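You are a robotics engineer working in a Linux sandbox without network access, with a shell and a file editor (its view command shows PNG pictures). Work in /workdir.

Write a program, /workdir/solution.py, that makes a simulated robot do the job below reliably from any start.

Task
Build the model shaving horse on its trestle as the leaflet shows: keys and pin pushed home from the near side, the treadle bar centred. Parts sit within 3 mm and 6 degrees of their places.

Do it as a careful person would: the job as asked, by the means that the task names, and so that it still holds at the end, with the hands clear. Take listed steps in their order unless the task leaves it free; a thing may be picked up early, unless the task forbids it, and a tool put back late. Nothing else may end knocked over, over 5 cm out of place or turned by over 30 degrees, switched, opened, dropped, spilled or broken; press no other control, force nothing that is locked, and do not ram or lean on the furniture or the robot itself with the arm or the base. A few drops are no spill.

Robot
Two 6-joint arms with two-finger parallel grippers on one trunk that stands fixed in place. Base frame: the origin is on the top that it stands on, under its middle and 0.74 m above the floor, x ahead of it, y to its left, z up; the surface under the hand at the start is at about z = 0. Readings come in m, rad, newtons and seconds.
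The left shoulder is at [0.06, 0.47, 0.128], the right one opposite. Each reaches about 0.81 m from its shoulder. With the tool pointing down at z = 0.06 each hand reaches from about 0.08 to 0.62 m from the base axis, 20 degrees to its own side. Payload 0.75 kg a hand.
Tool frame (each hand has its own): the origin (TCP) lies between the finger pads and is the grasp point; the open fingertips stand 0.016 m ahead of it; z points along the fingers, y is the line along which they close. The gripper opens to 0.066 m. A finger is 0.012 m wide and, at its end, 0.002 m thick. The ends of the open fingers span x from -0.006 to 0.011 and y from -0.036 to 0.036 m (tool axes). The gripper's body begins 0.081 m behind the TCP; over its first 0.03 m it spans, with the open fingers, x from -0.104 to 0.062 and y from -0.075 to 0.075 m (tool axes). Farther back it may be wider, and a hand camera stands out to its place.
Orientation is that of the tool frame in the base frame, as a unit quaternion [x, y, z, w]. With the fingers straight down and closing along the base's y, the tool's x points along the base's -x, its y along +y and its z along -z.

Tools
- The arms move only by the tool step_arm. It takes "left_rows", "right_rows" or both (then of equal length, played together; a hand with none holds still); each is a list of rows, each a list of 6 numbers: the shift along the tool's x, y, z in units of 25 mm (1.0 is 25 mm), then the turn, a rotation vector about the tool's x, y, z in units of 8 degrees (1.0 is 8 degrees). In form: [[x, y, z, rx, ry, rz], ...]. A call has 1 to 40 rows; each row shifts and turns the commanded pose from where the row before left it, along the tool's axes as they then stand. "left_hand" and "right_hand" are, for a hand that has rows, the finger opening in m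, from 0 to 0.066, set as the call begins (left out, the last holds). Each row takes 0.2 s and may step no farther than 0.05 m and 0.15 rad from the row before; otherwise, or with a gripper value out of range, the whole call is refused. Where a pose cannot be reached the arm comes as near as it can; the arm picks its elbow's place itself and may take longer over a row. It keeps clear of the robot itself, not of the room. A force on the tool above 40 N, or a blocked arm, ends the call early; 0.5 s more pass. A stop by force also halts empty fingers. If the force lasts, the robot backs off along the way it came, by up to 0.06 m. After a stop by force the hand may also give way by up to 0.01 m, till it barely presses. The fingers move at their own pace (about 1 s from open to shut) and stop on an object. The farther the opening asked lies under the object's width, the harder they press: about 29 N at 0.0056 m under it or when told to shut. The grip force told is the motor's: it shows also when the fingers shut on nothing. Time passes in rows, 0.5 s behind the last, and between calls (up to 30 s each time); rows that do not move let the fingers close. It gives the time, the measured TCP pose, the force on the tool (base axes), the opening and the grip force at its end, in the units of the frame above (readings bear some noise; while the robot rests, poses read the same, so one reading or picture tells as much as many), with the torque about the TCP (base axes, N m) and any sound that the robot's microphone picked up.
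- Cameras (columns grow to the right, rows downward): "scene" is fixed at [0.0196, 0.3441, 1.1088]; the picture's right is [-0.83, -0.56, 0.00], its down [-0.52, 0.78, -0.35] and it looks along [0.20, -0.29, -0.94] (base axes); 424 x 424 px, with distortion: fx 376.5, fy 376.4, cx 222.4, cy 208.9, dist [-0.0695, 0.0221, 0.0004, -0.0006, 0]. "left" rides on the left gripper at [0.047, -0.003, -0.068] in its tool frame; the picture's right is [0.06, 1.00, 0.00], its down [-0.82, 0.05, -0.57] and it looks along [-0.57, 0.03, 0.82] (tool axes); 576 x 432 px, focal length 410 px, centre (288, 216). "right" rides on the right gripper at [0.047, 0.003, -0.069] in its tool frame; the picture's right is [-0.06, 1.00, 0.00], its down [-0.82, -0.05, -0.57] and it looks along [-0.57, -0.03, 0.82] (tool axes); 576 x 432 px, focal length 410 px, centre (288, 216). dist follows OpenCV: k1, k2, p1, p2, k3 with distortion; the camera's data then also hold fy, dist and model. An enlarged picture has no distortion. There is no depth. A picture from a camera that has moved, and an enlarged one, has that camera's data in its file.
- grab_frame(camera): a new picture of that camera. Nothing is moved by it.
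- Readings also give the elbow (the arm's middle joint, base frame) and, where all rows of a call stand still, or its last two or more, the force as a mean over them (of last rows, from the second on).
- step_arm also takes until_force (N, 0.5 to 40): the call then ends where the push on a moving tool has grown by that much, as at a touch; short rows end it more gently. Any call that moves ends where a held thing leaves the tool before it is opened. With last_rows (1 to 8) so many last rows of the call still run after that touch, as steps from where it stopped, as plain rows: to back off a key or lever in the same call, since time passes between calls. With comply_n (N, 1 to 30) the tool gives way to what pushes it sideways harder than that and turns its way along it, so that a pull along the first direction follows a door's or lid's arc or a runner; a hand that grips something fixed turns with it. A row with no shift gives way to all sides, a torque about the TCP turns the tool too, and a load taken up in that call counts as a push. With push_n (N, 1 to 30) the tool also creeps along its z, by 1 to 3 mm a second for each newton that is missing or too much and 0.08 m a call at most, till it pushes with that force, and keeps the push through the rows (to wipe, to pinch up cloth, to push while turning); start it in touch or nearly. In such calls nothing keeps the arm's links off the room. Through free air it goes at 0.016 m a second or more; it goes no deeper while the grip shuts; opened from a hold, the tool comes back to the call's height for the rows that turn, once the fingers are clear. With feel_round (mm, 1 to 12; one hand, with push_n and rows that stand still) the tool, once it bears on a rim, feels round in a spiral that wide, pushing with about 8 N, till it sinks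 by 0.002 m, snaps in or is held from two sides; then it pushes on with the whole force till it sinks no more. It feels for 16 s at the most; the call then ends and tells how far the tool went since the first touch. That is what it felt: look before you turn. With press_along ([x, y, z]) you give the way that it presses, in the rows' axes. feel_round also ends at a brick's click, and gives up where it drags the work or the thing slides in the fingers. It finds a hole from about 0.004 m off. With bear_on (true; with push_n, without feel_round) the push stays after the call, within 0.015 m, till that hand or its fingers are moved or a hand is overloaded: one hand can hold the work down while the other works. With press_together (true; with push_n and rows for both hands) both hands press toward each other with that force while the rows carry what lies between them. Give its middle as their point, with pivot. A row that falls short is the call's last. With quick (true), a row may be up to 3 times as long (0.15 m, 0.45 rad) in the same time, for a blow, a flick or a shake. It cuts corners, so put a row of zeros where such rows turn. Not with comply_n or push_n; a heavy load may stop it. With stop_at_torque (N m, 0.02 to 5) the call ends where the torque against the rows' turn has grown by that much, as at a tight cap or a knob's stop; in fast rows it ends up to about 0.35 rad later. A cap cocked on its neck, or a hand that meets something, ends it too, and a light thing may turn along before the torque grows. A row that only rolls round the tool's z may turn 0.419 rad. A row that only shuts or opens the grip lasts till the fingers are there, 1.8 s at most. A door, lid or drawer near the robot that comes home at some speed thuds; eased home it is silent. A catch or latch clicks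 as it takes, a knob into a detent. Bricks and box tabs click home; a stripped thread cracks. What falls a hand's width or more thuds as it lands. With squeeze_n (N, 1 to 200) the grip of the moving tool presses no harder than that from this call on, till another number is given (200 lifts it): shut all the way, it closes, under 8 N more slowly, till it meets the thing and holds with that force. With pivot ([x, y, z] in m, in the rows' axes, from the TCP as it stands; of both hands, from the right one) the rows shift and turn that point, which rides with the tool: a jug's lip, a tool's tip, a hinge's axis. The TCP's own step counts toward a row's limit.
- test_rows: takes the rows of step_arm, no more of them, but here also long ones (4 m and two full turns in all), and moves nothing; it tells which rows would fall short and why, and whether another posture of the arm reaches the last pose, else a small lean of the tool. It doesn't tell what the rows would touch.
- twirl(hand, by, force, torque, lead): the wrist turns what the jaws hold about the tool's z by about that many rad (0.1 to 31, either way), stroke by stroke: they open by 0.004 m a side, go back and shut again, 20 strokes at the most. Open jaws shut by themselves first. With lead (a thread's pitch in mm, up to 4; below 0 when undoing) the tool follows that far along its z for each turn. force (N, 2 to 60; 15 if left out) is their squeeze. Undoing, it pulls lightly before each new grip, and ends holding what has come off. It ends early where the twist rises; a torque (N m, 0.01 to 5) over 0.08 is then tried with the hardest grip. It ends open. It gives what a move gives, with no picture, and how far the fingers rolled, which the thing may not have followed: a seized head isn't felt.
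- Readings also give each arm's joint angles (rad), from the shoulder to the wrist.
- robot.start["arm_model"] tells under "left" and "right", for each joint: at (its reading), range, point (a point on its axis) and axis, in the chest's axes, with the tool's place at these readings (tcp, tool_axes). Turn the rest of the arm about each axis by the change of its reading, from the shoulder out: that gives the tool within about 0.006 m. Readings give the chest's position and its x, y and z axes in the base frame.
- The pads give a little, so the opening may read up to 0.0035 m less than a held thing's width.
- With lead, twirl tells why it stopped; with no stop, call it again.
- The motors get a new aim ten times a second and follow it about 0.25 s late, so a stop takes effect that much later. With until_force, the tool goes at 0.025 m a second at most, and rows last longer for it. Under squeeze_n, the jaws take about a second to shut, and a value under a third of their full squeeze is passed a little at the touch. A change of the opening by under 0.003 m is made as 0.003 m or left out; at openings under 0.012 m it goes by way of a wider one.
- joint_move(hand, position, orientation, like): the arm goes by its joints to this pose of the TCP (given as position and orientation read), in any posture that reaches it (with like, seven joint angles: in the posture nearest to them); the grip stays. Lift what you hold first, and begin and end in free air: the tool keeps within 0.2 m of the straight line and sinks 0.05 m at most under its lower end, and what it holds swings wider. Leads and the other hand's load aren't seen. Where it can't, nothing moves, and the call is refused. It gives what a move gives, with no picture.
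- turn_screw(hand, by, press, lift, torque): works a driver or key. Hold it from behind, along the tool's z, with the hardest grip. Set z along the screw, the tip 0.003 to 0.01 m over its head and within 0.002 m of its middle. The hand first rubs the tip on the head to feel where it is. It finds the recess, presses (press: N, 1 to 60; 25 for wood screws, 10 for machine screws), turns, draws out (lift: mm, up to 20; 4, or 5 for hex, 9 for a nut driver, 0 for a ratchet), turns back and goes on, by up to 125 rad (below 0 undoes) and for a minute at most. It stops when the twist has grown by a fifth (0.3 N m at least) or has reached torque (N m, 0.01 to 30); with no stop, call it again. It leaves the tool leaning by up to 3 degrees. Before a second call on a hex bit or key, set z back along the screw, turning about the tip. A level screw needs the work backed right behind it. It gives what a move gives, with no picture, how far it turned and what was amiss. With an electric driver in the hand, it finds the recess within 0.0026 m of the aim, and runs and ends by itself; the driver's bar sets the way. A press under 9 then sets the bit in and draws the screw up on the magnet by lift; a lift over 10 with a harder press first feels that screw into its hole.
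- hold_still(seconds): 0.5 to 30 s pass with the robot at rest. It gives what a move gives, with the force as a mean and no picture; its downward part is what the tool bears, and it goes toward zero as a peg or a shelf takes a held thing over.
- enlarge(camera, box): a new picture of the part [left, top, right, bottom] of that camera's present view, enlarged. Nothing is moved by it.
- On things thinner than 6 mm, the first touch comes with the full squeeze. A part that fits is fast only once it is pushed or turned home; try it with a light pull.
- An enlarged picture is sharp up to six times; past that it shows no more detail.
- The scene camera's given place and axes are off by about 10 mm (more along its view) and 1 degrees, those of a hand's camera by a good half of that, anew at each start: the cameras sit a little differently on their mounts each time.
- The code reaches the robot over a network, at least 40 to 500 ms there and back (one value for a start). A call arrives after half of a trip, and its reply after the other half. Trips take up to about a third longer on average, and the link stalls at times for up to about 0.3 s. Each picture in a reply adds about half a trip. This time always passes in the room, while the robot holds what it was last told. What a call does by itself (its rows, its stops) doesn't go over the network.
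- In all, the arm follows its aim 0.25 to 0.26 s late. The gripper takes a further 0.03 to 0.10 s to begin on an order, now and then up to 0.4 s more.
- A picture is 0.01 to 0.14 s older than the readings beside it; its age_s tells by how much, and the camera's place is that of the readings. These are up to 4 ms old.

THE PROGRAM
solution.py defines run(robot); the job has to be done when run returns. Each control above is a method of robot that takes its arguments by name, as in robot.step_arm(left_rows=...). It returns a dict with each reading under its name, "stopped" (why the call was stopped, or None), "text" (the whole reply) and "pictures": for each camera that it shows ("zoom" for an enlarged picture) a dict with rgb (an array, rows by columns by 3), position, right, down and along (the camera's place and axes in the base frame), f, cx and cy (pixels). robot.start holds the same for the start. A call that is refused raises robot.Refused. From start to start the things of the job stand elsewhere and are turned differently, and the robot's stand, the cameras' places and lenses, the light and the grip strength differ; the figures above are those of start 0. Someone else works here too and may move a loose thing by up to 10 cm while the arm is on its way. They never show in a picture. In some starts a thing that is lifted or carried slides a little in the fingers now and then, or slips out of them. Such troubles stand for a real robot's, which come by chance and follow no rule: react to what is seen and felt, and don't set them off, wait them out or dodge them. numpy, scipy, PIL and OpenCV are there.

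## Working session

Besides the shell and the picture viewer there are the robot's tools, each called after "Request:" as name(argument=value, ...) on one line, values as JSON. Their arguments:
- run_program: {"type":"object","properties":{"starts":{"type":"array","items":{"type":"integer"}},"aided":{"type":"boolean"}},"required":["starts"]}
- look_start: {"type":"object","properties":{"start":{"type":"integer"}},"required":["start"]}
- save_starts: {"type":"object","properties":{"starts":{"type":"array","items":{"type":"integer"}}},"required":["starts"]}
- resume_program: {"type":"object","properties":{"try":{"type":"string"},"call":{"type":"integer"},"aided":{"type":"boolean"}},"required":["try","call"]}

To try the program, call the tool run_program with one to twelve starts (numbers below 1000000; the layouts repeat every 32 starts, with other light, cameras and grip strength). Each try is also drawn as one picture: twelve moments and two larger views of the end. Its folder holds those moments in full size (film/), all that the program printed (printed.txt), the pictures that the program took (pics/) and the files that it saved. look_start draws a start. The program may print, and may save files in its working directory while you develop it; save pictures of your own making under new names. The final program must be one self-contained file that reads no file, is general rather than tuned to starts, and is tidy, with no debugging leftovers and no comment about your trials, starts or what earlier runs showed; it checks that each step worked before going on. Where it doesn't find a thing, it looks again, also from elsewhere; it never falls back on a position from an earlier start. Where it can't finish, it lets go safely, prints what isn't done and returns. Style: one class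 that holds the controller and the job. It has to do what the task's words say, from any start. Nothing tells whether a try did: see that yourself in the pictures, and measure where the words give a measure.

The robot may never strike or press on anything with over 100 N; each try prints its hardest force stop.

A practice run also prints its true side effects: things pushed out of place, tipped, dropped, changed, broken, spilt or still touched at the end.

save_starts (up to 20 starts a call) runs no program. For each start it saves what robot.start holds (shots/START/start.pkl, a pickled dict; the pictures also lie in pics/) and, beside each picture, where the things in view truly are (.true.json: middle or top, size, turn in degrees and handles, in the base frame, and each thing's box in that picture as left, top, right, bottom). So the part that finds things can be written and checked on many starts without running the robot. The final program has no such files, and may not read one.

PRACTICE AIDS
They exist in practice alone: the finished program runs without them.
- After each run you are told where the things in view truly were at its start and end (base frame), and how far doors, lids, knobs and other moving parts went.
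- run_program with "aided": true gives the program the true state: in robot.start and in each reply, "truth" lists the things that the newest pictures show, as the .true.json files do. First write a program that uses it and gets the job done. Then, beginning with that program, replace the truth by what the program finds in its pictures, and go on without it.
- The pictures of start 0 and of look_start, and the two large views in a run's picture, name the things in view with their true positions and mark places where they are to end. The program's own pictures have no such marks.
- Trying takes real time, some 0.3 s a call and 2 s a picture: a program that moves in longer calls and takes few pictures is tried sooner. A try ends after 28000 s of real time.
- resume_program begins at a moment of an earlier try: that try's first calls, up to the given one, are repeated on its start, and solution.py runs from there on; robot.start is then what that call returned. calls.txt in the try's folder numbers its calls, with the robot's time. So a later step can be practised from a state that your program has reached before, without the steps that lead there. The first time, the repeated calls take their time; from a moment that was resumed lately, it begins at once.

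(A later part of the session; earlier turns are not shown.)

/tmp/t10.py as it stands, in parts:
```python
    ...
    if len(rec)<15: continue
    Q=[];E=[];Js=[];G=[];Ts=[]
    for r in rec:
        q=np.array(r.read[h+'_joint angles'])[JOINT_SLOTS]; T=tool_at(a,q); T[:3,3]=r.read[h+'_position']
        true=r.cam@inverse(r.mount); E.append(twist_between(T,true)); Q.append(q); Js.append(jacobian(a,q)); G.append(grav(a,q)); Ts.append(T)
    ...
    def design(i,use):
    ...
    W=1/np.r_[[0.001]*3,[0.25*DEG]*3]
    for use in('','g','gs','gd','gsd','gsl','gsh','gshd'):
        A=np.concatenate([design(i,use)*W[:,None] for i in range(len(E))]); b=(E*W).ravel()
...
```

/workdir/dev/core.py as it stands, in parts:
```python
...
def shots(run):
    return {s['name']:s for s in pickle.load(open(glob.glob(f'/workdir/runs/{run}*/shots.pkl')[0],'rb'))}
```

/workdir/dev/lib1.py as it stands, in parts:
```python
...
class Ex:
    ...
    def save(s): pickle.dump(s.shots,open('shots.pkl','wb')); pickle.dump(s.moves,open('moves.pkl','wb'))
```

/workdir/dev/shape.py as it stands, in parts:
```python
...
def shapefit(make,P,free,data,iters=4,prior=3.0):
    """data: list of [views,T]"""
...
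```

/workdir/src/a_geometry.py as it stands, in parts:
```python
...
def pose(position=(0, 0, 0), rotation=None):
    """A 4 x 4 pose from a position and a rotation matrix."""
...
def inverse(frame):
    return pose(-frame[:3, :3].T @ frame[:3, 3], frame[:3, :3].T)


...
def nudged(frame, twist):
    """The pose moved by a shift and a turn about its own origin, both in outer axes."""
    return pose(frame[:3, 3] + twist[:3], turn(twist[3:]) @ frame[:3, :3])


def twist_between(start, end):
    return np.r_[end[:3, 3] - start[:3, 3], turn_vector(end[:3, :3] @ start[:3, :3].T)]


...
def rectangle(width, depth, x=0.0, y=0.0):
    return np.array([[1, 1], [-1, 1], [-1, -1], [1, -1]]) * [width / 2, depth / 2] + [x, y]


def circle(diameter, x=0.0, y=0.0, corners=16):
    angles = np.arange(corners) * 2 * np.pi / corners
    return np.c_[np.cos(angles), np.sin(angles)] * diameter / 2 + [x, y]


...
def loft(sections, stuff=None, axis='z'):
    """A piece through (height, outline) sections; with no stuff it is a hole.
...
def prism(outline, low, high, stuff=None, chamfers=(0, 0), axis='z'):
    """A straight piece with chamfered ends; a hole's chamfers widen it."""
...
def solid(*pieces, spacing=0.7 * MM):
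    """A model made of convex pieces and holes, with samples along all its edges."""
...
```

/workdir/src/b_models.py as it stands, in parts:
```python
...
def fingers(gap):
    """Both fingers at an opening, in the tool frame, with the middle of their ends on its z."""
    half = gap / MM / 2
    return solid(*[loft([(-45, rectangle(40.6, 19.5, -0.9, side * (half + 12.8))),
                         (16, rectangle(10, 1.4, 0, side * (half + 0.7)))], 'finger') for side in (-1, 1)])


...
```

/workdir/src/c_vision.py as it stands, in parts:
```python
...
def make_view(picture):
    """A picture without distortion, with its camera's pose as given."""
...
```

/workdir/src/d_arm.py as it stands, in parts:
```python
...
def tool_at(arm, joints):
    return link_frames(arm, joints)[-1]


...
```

```bash
cd /workdir; python3 - <<'E'
s=open('/tmp/t10.py').read()
s=s.replace("    Q=[];E=[]","""    Ms=[inverse(pose(r.read[h+'_position'],tool_at(a,np.array(r.read[h+'_joint angles'])[JOINT_SLOTS])[:3,:3]))@r.given for r in rec]
    tw=np.array([twist_between(Ms[0],m) for m in Ms]); M=nudged(Ms[0],np.median(tw,0)); print('given mount sd',(tw.std(0)*1000).round(2))
    Q=[];E=[]""").replace("T[:3,3]=r.read[h+'_position']","T=r.given@inverse(M)").replace("('','g','gs','gd','gsd','gsl','gsh','gshd')","('','gs','gsd','gshd')")
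s+="""
    A=np.concatenate([design(i,'')*W[:,None] for i in range(len(E))]); b=(E*W).ravel()
    x=np.linalg.solve(A.T@A+np.eye(A.shape[1]),A.T@b); res=((b-A@x).reshape(-1,6)/W)
    if run=='009_start3' and h=='right':
        for i in range(len(E)): print(round(rec[i].share,2),(res[i]*sc).round(1),(np.linalg.solve(Js[i],res[i])*1000).round(0),G[i].round(2))
"""
open('/tmp/t10.py','w').write(s)
E
python3 /tmp/t10.py
```

```text
given mount sd [0.93 0.9  0.39 1.95 1.79 3.24]
009_start9 left 29 raw mean [-0.5  0.9  1.4  1.4 -0.  -3.7] sd [2.  2.5 1.9 0.7 1.1 0.5]
    [0.37 0.85 0.83 0.23 0.15 0.08]
   gs [0.39 0.83 0.76 0.21 0.13 0.07]
   gsd [0.39 0.79 0.74 0.21 0.12 0.08]
      off [  3.5   1.5 -20.5  -8.5  10.3 -51.4] g [  0.   -0.2   6.2   1.9   2.1 -18.7] s [ 0.   0.7 -9.1  1.4  0.5  1.4] d [-0.3 -0.8 -0.5 -0.   0.  -0.4] mount [ 3.  -0.   0.3 -0.2  0.3  1. ]
   gshd [0.41 0.69 0.69 0.2  0.12 0.07]
given mount sd [0.98 0.88 0.41 1.53 2.12 2.54]
009_start12 left 39 raw mean [ 0.5  1.5  1.8  1.1 -0.2  0.4] sd [2.9 2.8 2.1 0.6 0.6 0.5]
    [1.3  0.81 1.28 0.32 0.52 0.15]
   gs [1.33 0.82 1.3  0.29 0.49 0.14]
   gsd [1.3  0.84 1.29 0.29 0.49 0.15]
      off [  7.5   2.3  -9.  -20.7  13.8  13.6] g [ 0.   0.   0.8 11.3 13.7 83.4] s [ 0.   1.  -4.  -0.3 -0.2 -1.6] d [ 0.6 -0.2 -0.3  0.4 -0.3  1.3] mount [ 3.7 -0.5  1.2  0.   0.1 -0. ]
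   gshd [1.13 0.87 1.18 0.27 0.47 0.15]
given mount sd [1.54 1.08 0.58 1.69 2.39 3.17]
009_start12 right 28 raw mean [ 3.2  3.4 -5.6  0.5  1.9 -3.1] sd [2.9 3.2 1.2 1.  1.2 0.5]
    [0.6  0.34 0.64 0.19 0.21 0.17]
   gs [0.6  0.33 0.63 0.19 0.18 0.14]
   gsd [0.59 0.32 0.66 0.18 0.18 0.14]
      off [-0.4  2.6 -1.   3.2  6.8 46.1] g [   0.    -0.    -0.7    4.2    5.5 -110.1] s [ 0.   1.1 -0.5  0.3 -0.2  5.5] d [-0.2 -0.3 -0.2 -0.2 -0.3  0. ] mount [-0.3 -3.   8.3 -0.4  1.1  0.9]
   gshd [0.59 0.33 0.62 0.18 0.17 0.12]
given mount sd [0.97 0.95 0.53 1.75 1.66 3.  ]
009_start3 left 40 raw mean [ 1.5  6.2  1.6  0.   2.2 -1.4] sd [3.  2.8 2.4 0.8 0.7 0.6]
    [0.76 0.91 0.74 0.27 0.21 0.18]
   gs [0.79 0.9  0.72 0.24 0.19 0.17]
   gsd [0.78 0.92 0.69 0.24 0.19 0.17]
      off [-18.9  -4.5  -3.9  37.6  18.5 -21.6] g [ 0.   0.   2.7 11.3  1.6 89.1] s [ 0.  -2.  -1.7  0.  -0.1 -2. ] d [-0.4 -0.6 -0.8 -0.2 -0.3  0.3] mount [3.5 0.1 0.2 0.  0.3 0.5]
   gshd [0.75 0.93 0.69 0.23 0.19 0.15]
given mount sd [1.16 1.15 0.53 1.71 1.84 2.79]
009_start3 right 40 raw mean [ 0.1  2.4  2.6 -0.2  0.1 -0.6] sd [2.7 2.4 1.7 0.7 0.6 0.2]
    [0.63 0.64 1.38 0.27 0.3  0.18]
   gs [0.71 0.62 1.36 0.2  0.29 0.15]
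   gsd [0.71 0.62 1.36 0.2  0.28 0.15]
      off [  5.2   0.7   3.4 -12.3  -3.3  10.6] g [  0.   -0.2  -1.4  11.5  16.6 -33.4] s [ 0.   0.3  1.5  0.3 -0.4  3.5] d [-0.2 -0.2 -0.  -0.4 -0.2 -1.2] mount [ 3.5 -0.4  1.5  0.3  0.7  0.3]
   gshd [0.67 0.6  1.29 0.2  0.28 0.13]
0.93 [ 0.5  1.1  0.6 -0.4  0.1 -0.3] [  3.   7. -12.  -6.   8.  11.] [ 0.    5.41  4.21 -0.21  0.32  0.04]
0.92 [-0.1  0.1 -1.1 -0.3 -0.1  0. ] [ 3.  1.  0. -6. -1.  3.] [ 0.    5.15  4.11 -0.23  0.25  0.  ]
0.95 [ 0.7  0.3 -0.2 -0.1 -0.  -0.1] [ 0.  4. -6. -3.  3.  3.] [ 0.    6.95  4.   -0.13  0.28  0.03]
0.9 [-0.3 -0.7  0.1  0.4  0.1  0.3] [ -1.  -9.  13.   4. -11.  -3.] [0.   7.71 3.95 0.31 0.07 0.01]
0.93 [ 0.4 -0.3  0.1  0.2  0.  -0. ] [-1. -3.  5.  1. -5.  0.] [0.   7.36 3.91 0.27 0.14 0.01]
0.91 [-0.1 -0.  -0.2  0.4  0.1  0.2] [ -1.  -6.  10.   4. -10.  -1.] [ 0.    8.02  3.73  0.27 -0.12 -0.03]
0.9 [-0.  -0.5  0.5  0.3  0.1  0.1] [-2. -5.  7.  4. -6. -2.] [0.   7.54 3.99 0.21 0.14 0.03]
0.91 [ 0.3 -0.8  0.8  0.2  0.2  0.1] [-4. -4.  3.  6. -2. -3.] [0.   6.63 4.09 0.2  0.26 0.03]
0.94 [-1.4  0.8  0.6 -0.3 -0.1 -0.4] [ 10.   1.  -4. -19.   4.  26.] [ 0.    4.48  4.32 -0.03  0.49  0.04]
0.89 [-0.4  0.9 -1.1 -0.2 -0.   0.2] [ 2.  3. -2. -1.  1. -2.] [ 0.    6.14  4.29 -0.06  0.49 -0.05]
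0.94 [ 0.2  0.8 -0.8 -0.   0.1  0. ] [-1.  3. -2.  2. -1. -1.] [ 0.    5.32  4.2   0.27  0.28 -0.03]
0.84 [-0.2  1.1  1.5 -0.5 -0.4  0.1] [  6.   5. -18. -11.   8.   9.] [ 0.    7.21  3.79 -0.38  0.08  0.  ]
0.87 [-0.5  0.5  1.4 -0.4 -0.2  0.1] [  6.   3. -11. -10.   9.   5.] [ 0.    5.48  3.9  -0.17  0.2  -0.01]
0.92 [ 0.2  0.5 -1.  -0.  -0.   0.1] [ 0.  2.  1.  0. -2. -3.] [ 0.    6.46  4.23 -0.07  0.35 -0.04]
0.9 [ 0.2 -0.6  0.2  0.2  0.   0. ] [-2. -5.  8.  3. -7. -1.] [0.   7.78 4.04 0.14 0.22 0.02]
0.87 [-0.5  0.1 -0.2  0.1  0.1  0. ] [ 0. -1.  1.  3. -2. -0.] [0.   5.27 4.05 0.33 0.21 0.03]
0.92 [ 0.4  0.5 -1.   0.   0.   0.1] [-1.  2.  0.  2. -3. -3.] [ 0.    6.28  4.13 -0.02  0.25 -0.02]
0.92 [-0.2 -0.7 -0.6  0.3 -0.1  0.1] [ -1.  -6.  10.   0. -10.  -1.] [ 0.    5.21  4.05  0.2   0.17 -0.02]
0.91 [ 0.4 -0.3 -0.5  0.2  0.1  0.1] [-2. -1.  4.  4. -4. -4.] [0.   6.9  4.06 0.08 0.18 0.02]
0.87 [-0.4  0.1 -0.2  0.3  0.   0.3] [-0. -5.  8.  3. -9. -3.] [0.   7.2  3.93 0.31 0.05 0.01]
0.92 [ 0.9  0.6 -0.8 -0.3  0.2  0.2] [ -1.   9. -13.   1.  11.  -2.] [ 0.    7.54  4.18 -0.27  0.28 -0.04]
0.9 [ 0.2 -0.1 -0.9  0.  -0.   0.1] [-0.  0.  3.  0. -3. -3.] [ 0.    6.53  4.   -0.09  0.12  0.01]
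0.9 [-0.1 -0.5  0.3 -0.1 -0.  -0.1] [-0. -1. -0. -1.  2.  2.] [ 0.    3.94  4.24 -0.25  0.35  0.01]
0.95 [-0.1 -0.5  0.1  0.1  0.  -0. ] [-1. -2.  2.  1. -1.  0.] [0.   4.25 4.19 0.18 0.31 0.04]
0.88 [ 1.1 -1.4  0.8 -0.1 -0.2  0.2] [-3.  3. -7. -3.  5. -5.] [ 0.    6.06  3.79 -0.33  0.02 -0.02]
0.87 [-2.3  0.7 -0.8  0.  -0.3 -0.4] [ 14.   3.   2. -26.   9.  36.] [0.   3.91 4.03 0.31 0.28 0.01]
0.92 [-0.3 -0.3 -0.8 -0.1 -0.2  0.1] [ 1. -3.  6. -3. -4. -2.] [ 0.    6.91  3.9  -0.12  0.04  0.  ]
0.91 [ 0.   0.8 -0.9 -0.1  0.1  0. ] [ 1.  4. -4.  0.  2. -0.] [ 0.    6.58  4.12  0.08  0.25 -0.01]
0.9 [-0.6 -0.7 -1.2  0.1 -0.3 -0. ] [ -0.  -6.  11.  -1. -10.  -3.] [ 0.    4.49  4.1  -0.3   0.21  0.01]
0.89 [-0.3 -0.2 -0.1 -0.2 -0.1 -0.2] [ 3. -2.  1. -5. -2.  5.] [ 0.    4.18  4.13 -0.32  0.23  0.03]
0.9 [ 0.4 -0.5 -0.4  0.1  0.1  0.1] [-3. -1.  3.  3. -3. -5.] [0.   6.17 4.01 0.07 0.13 0.01]
0.95 [0.7 0.  0.2 0.3 0.2 0.1] [-4. -2. -1.  5. -3. -3.] [ 0.    6.05  3.79  0.39  0.   -0.04]
0.91 [ 0.  -0.3 -1.1  0.1 -0.1  0. ] [-0. -2.  7. -1. -7. -1.] [0.   6.32 4.07 0.   0.21 0.02]
0.88 [ 1.  -0.5 -0.3 -0.1  0.   0.2] [-2.  3. -4.  0.  3. -6.] [ 0.    5.96  4.07 -0.3   0.18 -0.03]
0.99 [ 0.2 -1.1  7.4 -1.   1.6 -0.4] [ -7.  20. -65.  19.  73.  -7.] [0.   7.67 4.25 0.14 0.37 0.02]
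0.96 [-0.6  1.4  0.1 -0.1  0.1 -0.4] [  3.   7. -11.   0.  11.   6.] [0.   6.42 4.18 0.41 0.27 0.01]
0.88 [ 0.4  0.6 -0.8  0.1  0.1  0.1] [-1.  1.  1.  2. -4. -1.] [ 0.    6.05  4.12  0.22  0.22 -0.03]
0.89 [-0.9  0.  -0.6 -0.1 -0.1 -0. ] [  5.  -1.   2. -13.  -1.  14.] [0.   3.04 4.16 0.05 0.5  0.05]
0.96 [ 1.  -0.5  1.4 -0.3  0.5 -0.2] [ -4.   5. -14.   4.  18.  -0.] [0.   5.81 4.34 0.01 0.47 0.02]
0.91 [ 0.1 -0.1 -0.2  0.1 -0.1 -0. ] [-1. -2.  4.  0. -4.  0.] [0.   7.   4.09 0.24 0.21 0.02]
```

```bash
cd /workdir; cat > /tmp/t11.py <<'E'
import sys; sys.path.insert(0,'/workdir/dev')
from shape import *
out={}
for f in glob.glob('/tmp/cal_*.pkl'): out.update(pickle.load(open(f,'rb')))
data=[]; fm=fingers(0.066)
for run in('009_start3','009_start9'):
  S=shots(run)
  for h in HANDS:
    for r in out[run,h][:26]:
        if r.share<0.8: continue
        v=make_view(S[f'{h}{r.k}']['pic']); v.blockers=[(fm,v.frame@inverse(r.mount))]
        data.append([[v],v.frame@inverse(r.cam)@r.T])
def make(P):
    g=Record(**P)
    ps=[prism(rectangle(410,130),0,g.bt,'walnut',(0,g.bc)),prism(rectangle(g.L,g.W,g.cx),g.z0,g.z1,'maple')]
    for x,l,w in((g.m1,g.ml,g.mw),(g.m2,g.ml,g.mw),(g.s,g.sl,g.sw)): ps.append(prism(rectangle(l,w,x),g.z0,g.z1,None,(0,0)))
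    for x in (g.d1,g.d2): ps.append(prism(circle(g.dd,x),g.z1,128,'walnut',(0,g.dc)))
    for sx in(-1,1):
        for sy in(-1,1): ps.append(loft([(g.bt,circle(g.ld,sx*g.lx0+g.lc,sy*g.ly0)),(g.z0,circle(g.ld1,sx*g.lx1+g.lc,sy*g.ly1))],'maple'))
    return solid(*ps,spacing=1*MM)
for bt,bc in((16,2),(14,0.01)):
  P=dict(bt=bt,bc=bc,L=375.5,W=48.2,z0=85,z1=106.3,m1=-155,m2=-95,ml=18.5,mw=14.4,s=-27.8,sl=41.4,d1=116,d2=144,lx0=184.8,ly0=44.8,cx=-2.6,sw=14.4,dd=7.9,dc=1.4,lx1=161.2,ly1=17.8,ld=11.2,ld1=13.8,lc=0)
  d2=[[d[0],d[1].copy()] for d in data]
  P=shapefit(make,P,[k for k in P if k!='bc' or bc>1],d2,iters=8)
S=shots('007'); v=make_view(S['pinz']['pic']); 
Image.fromarray(np.concatenate([cv2.resize(S['tresDz']['pic']['rgb'][0:200,330:576],None,fx=3,fy=3,interpolation=cv2.INTER_CUBIC),cv2.resize(S['tresBz']['pic']['rgb'][0:200,50:296],None,fx=3,fy=3,interpolation=cv2.INTER_CUBIC)],1)).save('/tmp/m.png')
E
python3 /tmp/t11.py
```

```text
bt=16.67(0.04)  bc=0.00(0.01)  L=376.80(0.08)  W=48.34(0.02)  z0=85.23(0.04)  z1=106.50(0.04)  m1=-155.46(0.06)  m2=-95.19(0.06)  ml=18.74(0.04)  mw=14.55(0.04)  s=-27.67(0.05)  sl=41.66(0.04)  d1=116.43(0.06)  d2=144.53(0.06)  lx0=185.18(0.04)  ly0=44.56(0.04)  cx=-2.47(0.04)  sw=14.61(0.02)  dd=7.69(0.02)  dc=1.36(0.03)  lx1=161.71(0.05)  ly1=17.63(0.06)  ld=11.72(0.05)  ld1=14.34(0.07)  lc=0.04(0.03)
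bt=15.63(0.04)  L=375.92(0.08)  W=48.22(0.01)  z0=84.92(0.04)  z1=106.04(0.04)  m1=-155.15(0.06)  m2=-95.01(0.06)  ml=18.69(0.04)  mw=14.50(0.03)  s=-27.69(0.05)  sl=41.51(0.05)  d1=116.00(0.06)  d2=143.98(0.06)  lx0=185.14(0.04)  ly0=44.68(0.04)  cx=-2.54(0.04)  sw=14.53(0.02)  dd=7.63(0.02)  dc=1.41(0.03)  lx1=161.28(0.05)  ly1=17.50(0.06)  ld=11.62(0.05)  ld1=14.41(0.07)  lc=-0.01(0.03)
```

```bash
cd /workdir && ls -R src dev && ls runs && wc -l src/*.py dev/*.py
```

```text
dev:
__pycache__
core.py
lib0.py
lib1.py
mont.py
shape.py

dev/__pycache__:
core.cpython-313.pyc
lib0.cpython-313.pyc
lib1.cpython-313.pyc

src:
a_geometry.py
b_models.py
c_vision.py
d_arm.py
003_start1
004_start9
005_start9
006_start9
007_start9
008_start9
009_start12
009_start3
009_start9
  203 src/a_geometry.py
   24 src/b_models.py
  128 src/c_vision.py
   57 src/d_arm.py
   25 dev/core.py
   36 dev/lib0.py
   34 dev/lib1.py
   10 dev/mont.py
   56 dev/shape.py
  573 total
```

```bash
cd /workdir && cat src/a_geometry.py src/b_models.py
```

```text
"""Build the model shaving horse on its trestle.

Every part is found by matching its solid model to the hand cameras' pictures.
A held part and the place it goes to are measured in the same picture, so the
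arms' own errors drop out before each fit is made.
"""
import itertools
from types import SimpleNamespace as Record

import cv2
import numpy as np
from scipy.spatial import ConvexHull
from scipy.spatial.transform import Rotation

MM = 0.001
DEG = np.pi / 180
X, Y, Z = np.eye(3)


# ---------------------------------------------------------------- poses

def pose(position=(0, 0, 0), rotation=None):
    """A 4 x 4 pose from a position and a rotation matrix."""
    result = np.eye(4)
    result[:3, 3] = position
    if rotation is not None:
        result[:3, :3] = rotation
    return result


def skew(v):
    return np.array([[0, -v[2], v[1]], [v[2], 0, -v[0]], [-v[1], v[0], 0]])


def turn(vector):
    """The rotation matrix of a rotation vector."""
    return cv2.Rodrigues(np.asarray(vector, float))[0]


def turn_vector(rotation):
    return Rotation.from_matrix(rotation).as_rotvec()


def inverse(frame):
    return pose(-frame[:3, :3].T @ frame[:3, 3], frame[:3, :3].T)


def place(frame, points):
    return np.asarray(points, float) @ frame[:3, :3].T + frame[:3, 3]


def flat_pose(x, y, yaw, z=0.0):
    return pose((x, y, z), turn(Z * yaw))


def yaw_of(frame):
    return np.arctan2(frame[1, 0], frame[0, 0])


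def wrap(angle):
    return (angle + np.pi) % (2 * np.pi) - np.pi


def unit(vectors):
    vectors = np.asarray(vectors, float)
    return vectors / (np.linalg.norm(vectors, axis=-1, keepdims=True) + 1e-12)


def shifted(frame, shift):
    return pose(frame[:3, 3] + shift, frame[:3, :3])


def gap_between(a, b):
    """Distance and angle between two poses."""
    return np.linalg.norm(a[:3, 3] - b[:3, 3]), np.linalg.norm(turn_vector(a[:3, :3] @ b[:3, :3].T))


def nudged(frame, twist):
    """The pose moved by a shift and a turn about its own origin, both in outer axes."""
    return pose(frame[:3, 3] + twist[:3], turn(twist[3:]) @ frame[:3, :3])


def twist_between(start, end):
    return np.r_[end[:3, 3] - start[:3, 3], turn_vector(end[:3, :3] @ start[:3, :3].T)]


def freedom(shift, angle, axes=None, lever=(0, 0, 0)):
    """Twists, as columns, by which a pose may be off: spreads along and about the axes.

    lever leads from the centre of the turns to the pose's origin.
    """
    axes = np.eye(3) if axes is None else axes
    turns = axes * np.broadcast_to(angle, 3)
    return np.block([[axes * np.broadcast_to(shift, 3), -skew(lever) @ turns], [np.zeros((3, 3)), turns]])


# ---------------------------------------------------------------- solid models (drawn in mm)

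def rectangle(width, depth, x=0.0, y=0.0):
    return np.array([[1, 1], [-1, 1], [-1, -1], [1, -1]]) * [width / 2, depth / 2] + [x, y]


def circle(diameter, x=0.0, y=0.0, corners=16):
    angles = np.arange(corners) * 2 * np.pi / corners
    return np.c_[np.cos(angles), np.sin(angles)] * diameter / 2 + [x, y]


def inset(outline, by):
    """A convex, anticlockwise outline with all its sides moved inward."""
    along = unit(np.roll(outline, -1, 0) - outline)
    inward = np.c_[-along[:, 1], along[:, 0]]
    before = np.roll(inward, 1, 0)
    return outline + by * (inward + before) / (1 + np.sum(inward * before, 1))[:, None]


def loft(sections, stuff=None, axis='z'):
    """A piece through (height, outline) sections; with no stuff it is a hole.

    Along y, outlines are drawn in x and z.
    """
    rings = np.array([np.c_[outline, np.full(len(outline), height)] for height, outline in sections]) * MM
    if axis == 'y':
        rings = rings[:, ::-1][:, :, [0, 2, 1]]
    return Record(rings=rings, stuff=stuff)


def prism(outline, low, high, stuff=None, chamfers=(0, 0), axis='z'):
    """A straight piece with chamfered ends; a hole's chamfers widen it."""
    sections = [(low + chamfers[0], outline), (high - chamfers[1], outline)]
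    side = 1 if stuff else -1
    if chamfers[0]:
        sections.insert(0, (low, inset(outline, side * chamfers[0])))
    if chamfers[1]:
        sections.append((high, inset(outline, side * chamfers[1])))
    return loft(sections, stuff, axis)


def piece_edges(piece):
    """The edges of a piece, as their two ends and the normals of the two faces beside them."""
    rings = piece.rings
    after = np.roll(rings, -1, 1)
    sides = unit(np.cross(after[1:] - rings[:-1], rings[1:] - after[:-1])) * (1 if piece.stuff else -1)
    caps = [np.broadcast_to(way * unit(np.cross(ring, np.roll(ring, -1, 0)).sum(0)), (1,) + ring.shape)
            for way, ring in ((-1, rings[0]), (1, rings[-1]))]
    faces = np.concatenate([caps[0], sides, caps[1]])
    around = np.stack([rings, after, faces[:-1], faces[1:]], 2)
    lengthwise = np.stack([rings[:-1], rings[1:], sides, np.roll(sides, 1, 1)], 2)
    return np.concatenate([around.reshape(-1, 4, 3), lengthwise.reshape(-1, 4, 3)])


def bounding_planes(points):
    equations = ConvexHull(points).equations
    return equations[np.unique(equations.round(5), axis=0, return_index=True)[1]]


def solid(*pieces, spacing=0.7 * MM):
    """A model made of convex pieces and holes, with samples along all its edges."""
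    edges = np.concatenate([piece_edges(piece) for piece in pieces])
    counts = np.maximum(1, np.linalg.norm(edges[:, 1] - edges[:, 0], axis=1) // spacing).astype(int)
    share = np.concatenate([(np.arange(n) + 0.5) / n for n in counts])[:, None]
    edges = np.repeat(edges, counts, 0)
    cells, signs = [], []
    for piece in pieces:
        spans = [piece.rings] if piece.stuff else [piece.rings[i:i + 2] for i in range(len(piece.rings) - 1)]
        cells += [bounding_planes(span.reshape(-1, 3)) for span in spans]
        signs += [1.0 if piece.stuff else -1.0] * len(spans)
    corners = np.concatenate([piece.rings.reshape(-1, 3) for piece in pieces if piece.stuff])
    middle = (corners.min(0) + corners.max(0)) / 2
    return Record(pieces=pieces, corners=corners, middle=middle, spacing=spacing,
                  radius=np.linalg.norm(corners - middle, axis=1).max(),
                  points=edges[:, 0] + share * (edges[:, 1] - edges[:, 0]),
                  tangents=unit(edges[:, 1] - edges[:, 0]), normals=edges[:, 2:],
                  sharp=np.sum(edges[:, 2] * edges[:, 3], 1) < np.cos(35 * DEG),
                  rank=np.arange(len(edges)) * 0.6180339887 % 1,
                  planes=np.concatenate(cells), signs=np.array(signs),
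                  starts=np.cumsum([0] + [len(cell) for cell in cells[:-1]]))


def thickness(model, frame, eye, points):
    """How much of a model's material lies between the eye and each point."""
    back = inverse(frame)
    eye = place(back, eye)
    rays = place(back, points) - eye
    lengths = np.linalg.norm(rays, axis=1)
    rays = rays / lengths[:, None]
    near = np.linalg.norm(np.cross(rays, model.middle - eye), axis=1) < model.radius
    result = np.zeros(len(points))
    if near.any():
        slope = (rays[near] @ model.planes[:, :3].T).astype(np.float32)
        slope[slope == 0] = 1e-12
        reach = -(model.planes[:, :3] @ eye + model.planes[:, 3]).astype(np.float32) / slope
        enter = np.maximum.reduceat(np.where(slope < 0, reach, 0), model.starts, 1)
        leave = np.minimum.reduceat(np.where(slope > 0, reach, 9), model.starts, 1)
        chords = np.minimum(leave, lengths[near, None]) - np.maximum(enter, 0)
        result[near] = np.maximum(chords, 0) @ model.signs
    return result


def clearance(model, frame, points):
    """Each point's distance from a model's pieces, never overstated; below zero inside."""
    local = place(inverse(frame), points)
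    heights = local @ model.planes[:, :3].T + model.planes[:, 3]
    return np.maximum.reduceat(heights, model.starts, 1)[:, model.signs > 0].min(1)


# ---------------------------------------------------------------- the kit

def superellipse(width, depth, corners=24):
    angles = np.arange(corners) * 2 * np.pi / corners
    rim = np.c_[np.cos(angles), np.sin(angles)].round(9)
    return np.sign(rim) * np.abs(rim) ** 0.6 * [width / 2, depth / 2]


def fingers(gap):
    """Both fingers at an opening, in the tool frame, with the middle of their ends on its z."""
    half = gap / MM / 2
    return solid(*[loft([(-45, rectangle(40.6, 19.5, -0.9, side * (half + 12.8))),
                         (16, rectangle(10, 1.4, 0, side * (half + 0.7)))], 'finger') for side in (-1, 1)])


TRESTLE = solid(
    prism(rectangle(410, 130), 0, 16, 'walnut'),
    prism(rectangle(375.4, 48.2, -2.6), 85, 106.3, 'maple'),
    *[prism(rectangle(length, 14.4, x), 85, 106.3) for x, length in ((-155, 18.5), (-95, 18.5), (-27.8, 41.4))],
    *[prism(circle(7.9, x), 106.3, 128, 'walnut', (0, 1.4)) for x in (116, 144)],
    *[loft([(16, circle(11.2, a * 184.8, b * 44.8)), (85, circle(13.8, a * 161.2, b * 17.8))], 'maple')
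      for a in (-1, 1) for b in (-1, 1)], spacing=1.0 * MM)
```

```bash
cd /workdir && cat src/c_vision.py src/d_arm.py
```

```text
# ---------------------------------------------------------------- pictures

def make_view(picture):
    """A picture without distortion, with its camera's pose as given."""
    rgb = np.asarray(picture['rgb'])
    centre = np.array([picture['cx'], picture['cy']]) - 0.5
    focal = picture['f']
    if picture.get('dist') is not None:
        lens = np.array([[focal, 0, centre[0]], [0, picture.get('fy', focal), centre[1]], [0, 0, 1]])
        ideal = lens.copy()
        ideal[1, 1] = focal
        rgb = cv2.undistort(rgb, lens, np.asarray(picture['dist'], float), None, ideal)
    axes = Rotation.from_matrix(np.c_[picture['right'], picture['down'], picture['along']]).as_matrix()
    tone = cv2.GaussianBlur(np.sqrt(rgb.astype(np.float32) + 8), (0, 0), 0.7)
    return Record(rgb=rgb, tone=tone, focal=focal, centre=centre, size=np.array(rgb.shape[1::-1]),
                  frame=pose(picture['position'], axes), blockers=[])


def project(view, points):
    """Pixels and depths of points."""
    local = (points - view.frame[:3, 3]) @ view.frame[:3, :3]
    depth = np.maximum(local[..., 2], 0.005)
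    return local[..., :2] / depth[..., None] * view.focal + view.centre, depth


def point_at(view, pixel, height):
    """Where a pixel's ray meets the level plane at that height."""
    ray = view.frame[:3, :3] @ np.r_[(np.asarray(pixel) - view.centre) / view.focal, 1]
    return view.frame[:3, 3] + ray * (height - view.frame[2, 3]) / min(ray[2], -0.05)


def in_picture(view, pixels, margin=3):
    return np.all((pixels >= margin) & (pixels < view.size - 1 - margin), axis=-1)


def lookup(image, pixels):
    pixels = pixels.astype(np.float32)
    return cv2.remap(image, pixels[..., 0], pixels[..., 1], cv2.INTER_LINEAR, borderMode=cv2.BORDER_REPLICATE)


def visible_edges(view, model, frame, others=(), pitch=4.0):
    """Samples of the edges that a model shows in a view, with their normals in the picture."""
    eye = view.frame[:3, 3]
    sight = place(inverse(frame), eye) - model.points
    facing = np.einsum('nkj,nj->nk', model.normals, sight) > 0
    outline = facing[:, 0] != facing[:, 1]
    density = np.linalg.norm(np.cross(model.tangents, sight), axis=1) / np.sum(sight ** 2, 1)
    index = np.flatnonzero((outline | (facing.all(1) & model.sharp))
                           & (model.rank < density * view.focal * model.spacing / pitch))
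    points = place(frame, model.points[index])
    pixels, depth = project(view, points)
    keep = in_picture(view, pixels) & (depth > 0.03)
    for other, other_frame in [(model, frame), *others, *view.blockers]:
        keep[keep] = thickness(other, other_frame, eye, points[keep]) < 0.3 * MM
    index, points, pixels = index[keep], points[keep], pixels[keep]
    along = unit(project(view, points + model.tangents[index] @ frame[:3, :3].T * 0.1 * MM)[0] - pixels)
    return Record(local=model.points[index], pixels=pixels, across=np.c_[-along[:, 1], along[:, 0]],
                  weight=np.where(outline[index], 1.0, 0.5))


def edge_peaks(view, edges, reach, count=4):
    """Offsets and strengths of the strongest picture edges across each sample."""
    steps = np.arange(-reach - 2, reach + 3)
    line = edges.pixels[:, None] + edges.across[:, None] * steps[:, None]
    along = edges.across[:, None, ::-1] * [1.5, -1.5]
    profile = sum(lookup(view.tone, line + side * along) for side in (-1, 0, 1)) / 3
    slope = np.linalg.norm(profile[:, 2:] - profile[:, :-2], axis=2)
    before, here, after = slope[:, :-2], slope[:, 1:-1], slope[:, 2:]
    strength = np.where((here >= before) & (here > after), here, 0)
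    offset = steps[2:-2] + np.clip(0.5 * (before - after) / np.minimum(before - 2 * here + after, -1e-6), -0.5, 0.5)
    best = np.argsort(-strength, 1)[:, :count]
    strength = np.maximum(np.take_along_axis(strength, best, 1) - 0.12, 0)
    return np.take_along_axis(offset, best, 1), strength ** 2 / (strength ** 2 + 0.35 ** 2)


def edge_rows(view, frame, edges):
    """How far each sample has moved across its edge, and how a twist of the body moves it further."""
    points = place(frame, edges.local)
    pixels, depth = project(view, points)
    slant = np.sum(edges.across * (pixels - view.centre), 1) / view.focal
    pull = np.c_[edges.across, -slant] @ view.frame[:3, :3].T * (view.focal / depth)[:, None]
    return np.sum((pixels - edges.pixels) * edges.across, 1), np.c_[pull, np.cross(points - frame[:3, 3], pull)]


def fit(views, bodies, others=(), reach=10):
    """Move bodies till their edges lie on the views' edges.

    A body is (model, pose, twists); all share one vector of amounts of their twists, each of unit
    spread beforehand. Gives the poses, the amounts with their covariance, and for each body the
    share and the number of its edge samples that found an edge.
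    """
    amounts = np.zeros(bodies[0][2].shape[1])
    information = np.eye(len(amounts))
    spread = reach / 2
    found = []
    while True:
        frames = [nudged(frame, twists @ amounts) for _, frame, twists in bodies]
        found = []
        for view, (k, (model, _, _)) in itertools.product(views, enumerate(bodies)):
            rest = [(body[0], frame) for j, (body, frame) in enumerate(zip(bodies, frames)) if j != k]
            edges = visible_edges(view, model, frames[k], [*others, *rest])
            if len(edges.local):
                found.append((view, k, edges) + edge_peaks(view, edges, int(2 * spread) + 2))
        last = spread < 1.0
        hits, totals = np.zeros((2, len(bodies)))
        for step in range(5):
            information, push = np.eye(len(amounts)), -amounts
            for view, k, edges, offsets, strengths in found:
                _, frame, twists = bodies[k]
                moved, rows = edge_rows(view, nudged(frame, twists @ amounts), edges)
                misses = offsets - moved[:, None]
                likely = strengths * np.exp(-0.5 * (misses / spread) ** 2)
                likely *= edges.weight[:, None] / (likely.sum(1, keepdims=True) + 0.25)
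                rows = rows @ twists
                gain = 0.3 / max(spread, 0.7) ** 2
                information += gain * rows.T @ (rows * likely.sum(1)[:, None])
                push = push + gain * rows.T @ np.sum(likely * misses, 1)
                if step == 4:
                    hits[k] += edges.weight @ np.max(strengths * np.exp(-0.5 * (misses / 1.2) ** 2), 1)
                    totals[k] += edges.weight.sum()
            amounts = amounts + np.linalg.solve(information, push)
            spread = max(0.8, spread * 0.87)
        if last:
            return Record(frames=[nudged(frame, twists @ amounts) for _, frame, twists in bodies],
                          amounts=amounts, covariance=np.linalg.inv(information),
                          shares=hits / np.maximum(totals, 1), hits=hits)


# ---------------------------------------------------------------- arm kinematics

HANDS = ('left', 'right')
JOINT_SLOTS = [0, 1, 3, 4, 5, 6]
UPPER_ARM = np.array([0.06, 0.0, 0.3])
FOREARM, HAND_LENGTH = 0.3, 0.1997
WRIST_TO_TOOL = np.array([[0.0, 0, 1], [0, 1, 0], [-1, 0, 0]])


def link_frames(arm, joints):
    """Poses of the turret, upper arm, forearm, rolled forearm, wrist and tool."""
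    turret = turn(Z * arm.side * joints[0])
    upper = turret @ turn(Y * joints[1])
    fore = upper @ turn(Y * (joints[2] - np.pi / 2))
    rolled = fore @ turn(X * arm.side * joints[3])
    bent = rolled @ turn(Y * joints[4])
    tool = bent @ turn(X * arm.side * joints[5]) @ WRIST_TO_TOOL
    elbow = arm.shoulder + upper @ UPPER_ARM
    wrist = elbow + fore[:, 0] * FOREARM
    return [pose(arm.shoulder, turret), pose(arm.shoulder, upper), pose(elbow, fore), pose(elbow, rolled),
            pose(wrist, bent), pose(wrist + bent[:, 0] * HAND_LENGTH, tool)]


def tool_at(arm, joints):
    return link_frames(arm, joints)[-1]


def jacobian(arm, joints):
    """The tool's twist for a turn of each joint."""
    frames = link_frames(arm, joints)
    axes = np.array([frame[:3, k] for frame, k in zip(frames, (2, 1, 1, 0, 1, 2))])
    axes[[0, 3, 5]] *= arm.side
    levers = frames[-1][:3, 3] - np.array([frame[:3, 3] for frame in frames])
    return np.r_[np.cross(axes, levers).T, axes.T]


def joints_for(arm, tool):
    """The joint angles, elbow up and wrist bent down, for a tool pose; None where it is too far."""
    wrist = tool[:3, 3] - tool[:3, 2] * HAND_LENGTH - arm.shoulder
    span, upper = np.linalg.norm(wrist), np.linalg.norm(UPPER_ARM)
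    if not 0.05 < span < upper + FOREARM - 0.001:
        return None
    crank = np.arctan2(UPPER_ARM[0], UPPER_ARM[2])
    heading = np.arctan2(wrist[1], wrist[0])
    lean = np.arccos(wrist[2] / span) - np.arccos((span ** 2 + upper ** 2 - FOREARM ** 2) / (2 * span * upper)) - crank
    bend = np.arccos((span ** 2 - upper ** 2 - FOREARM ** 2) / (2 * upper * FOREARM)) + crank
    rest = (turn(Z * heading) @ turn(Y * (lean + bend - np.pi / 2))).T @ tool[:3, :3] @ WRIST_TO_TOOL.T
    roll, twist = np.arctan2(rest[1, 0], -rest[2, 0]), np.arctan2(rest[0, 1], rest[0, 2])
    return np.array([arm.side * heading, lean, bend, arm.side * roll, np.arccos(np.clip(rest[0, 0], -1, 1)),
                     arm.side * twist])


def hand_axes(heading, pitch=0.0, roll=0.0):
    """Tool axes with the camera looking toward a heading and the fingers leaning that way by pitch."""
    return turn(Z * heading) @ turn(X * roll) @ turn(-Y * pitch) @ np.diag([-1.0, 1, -1])
```

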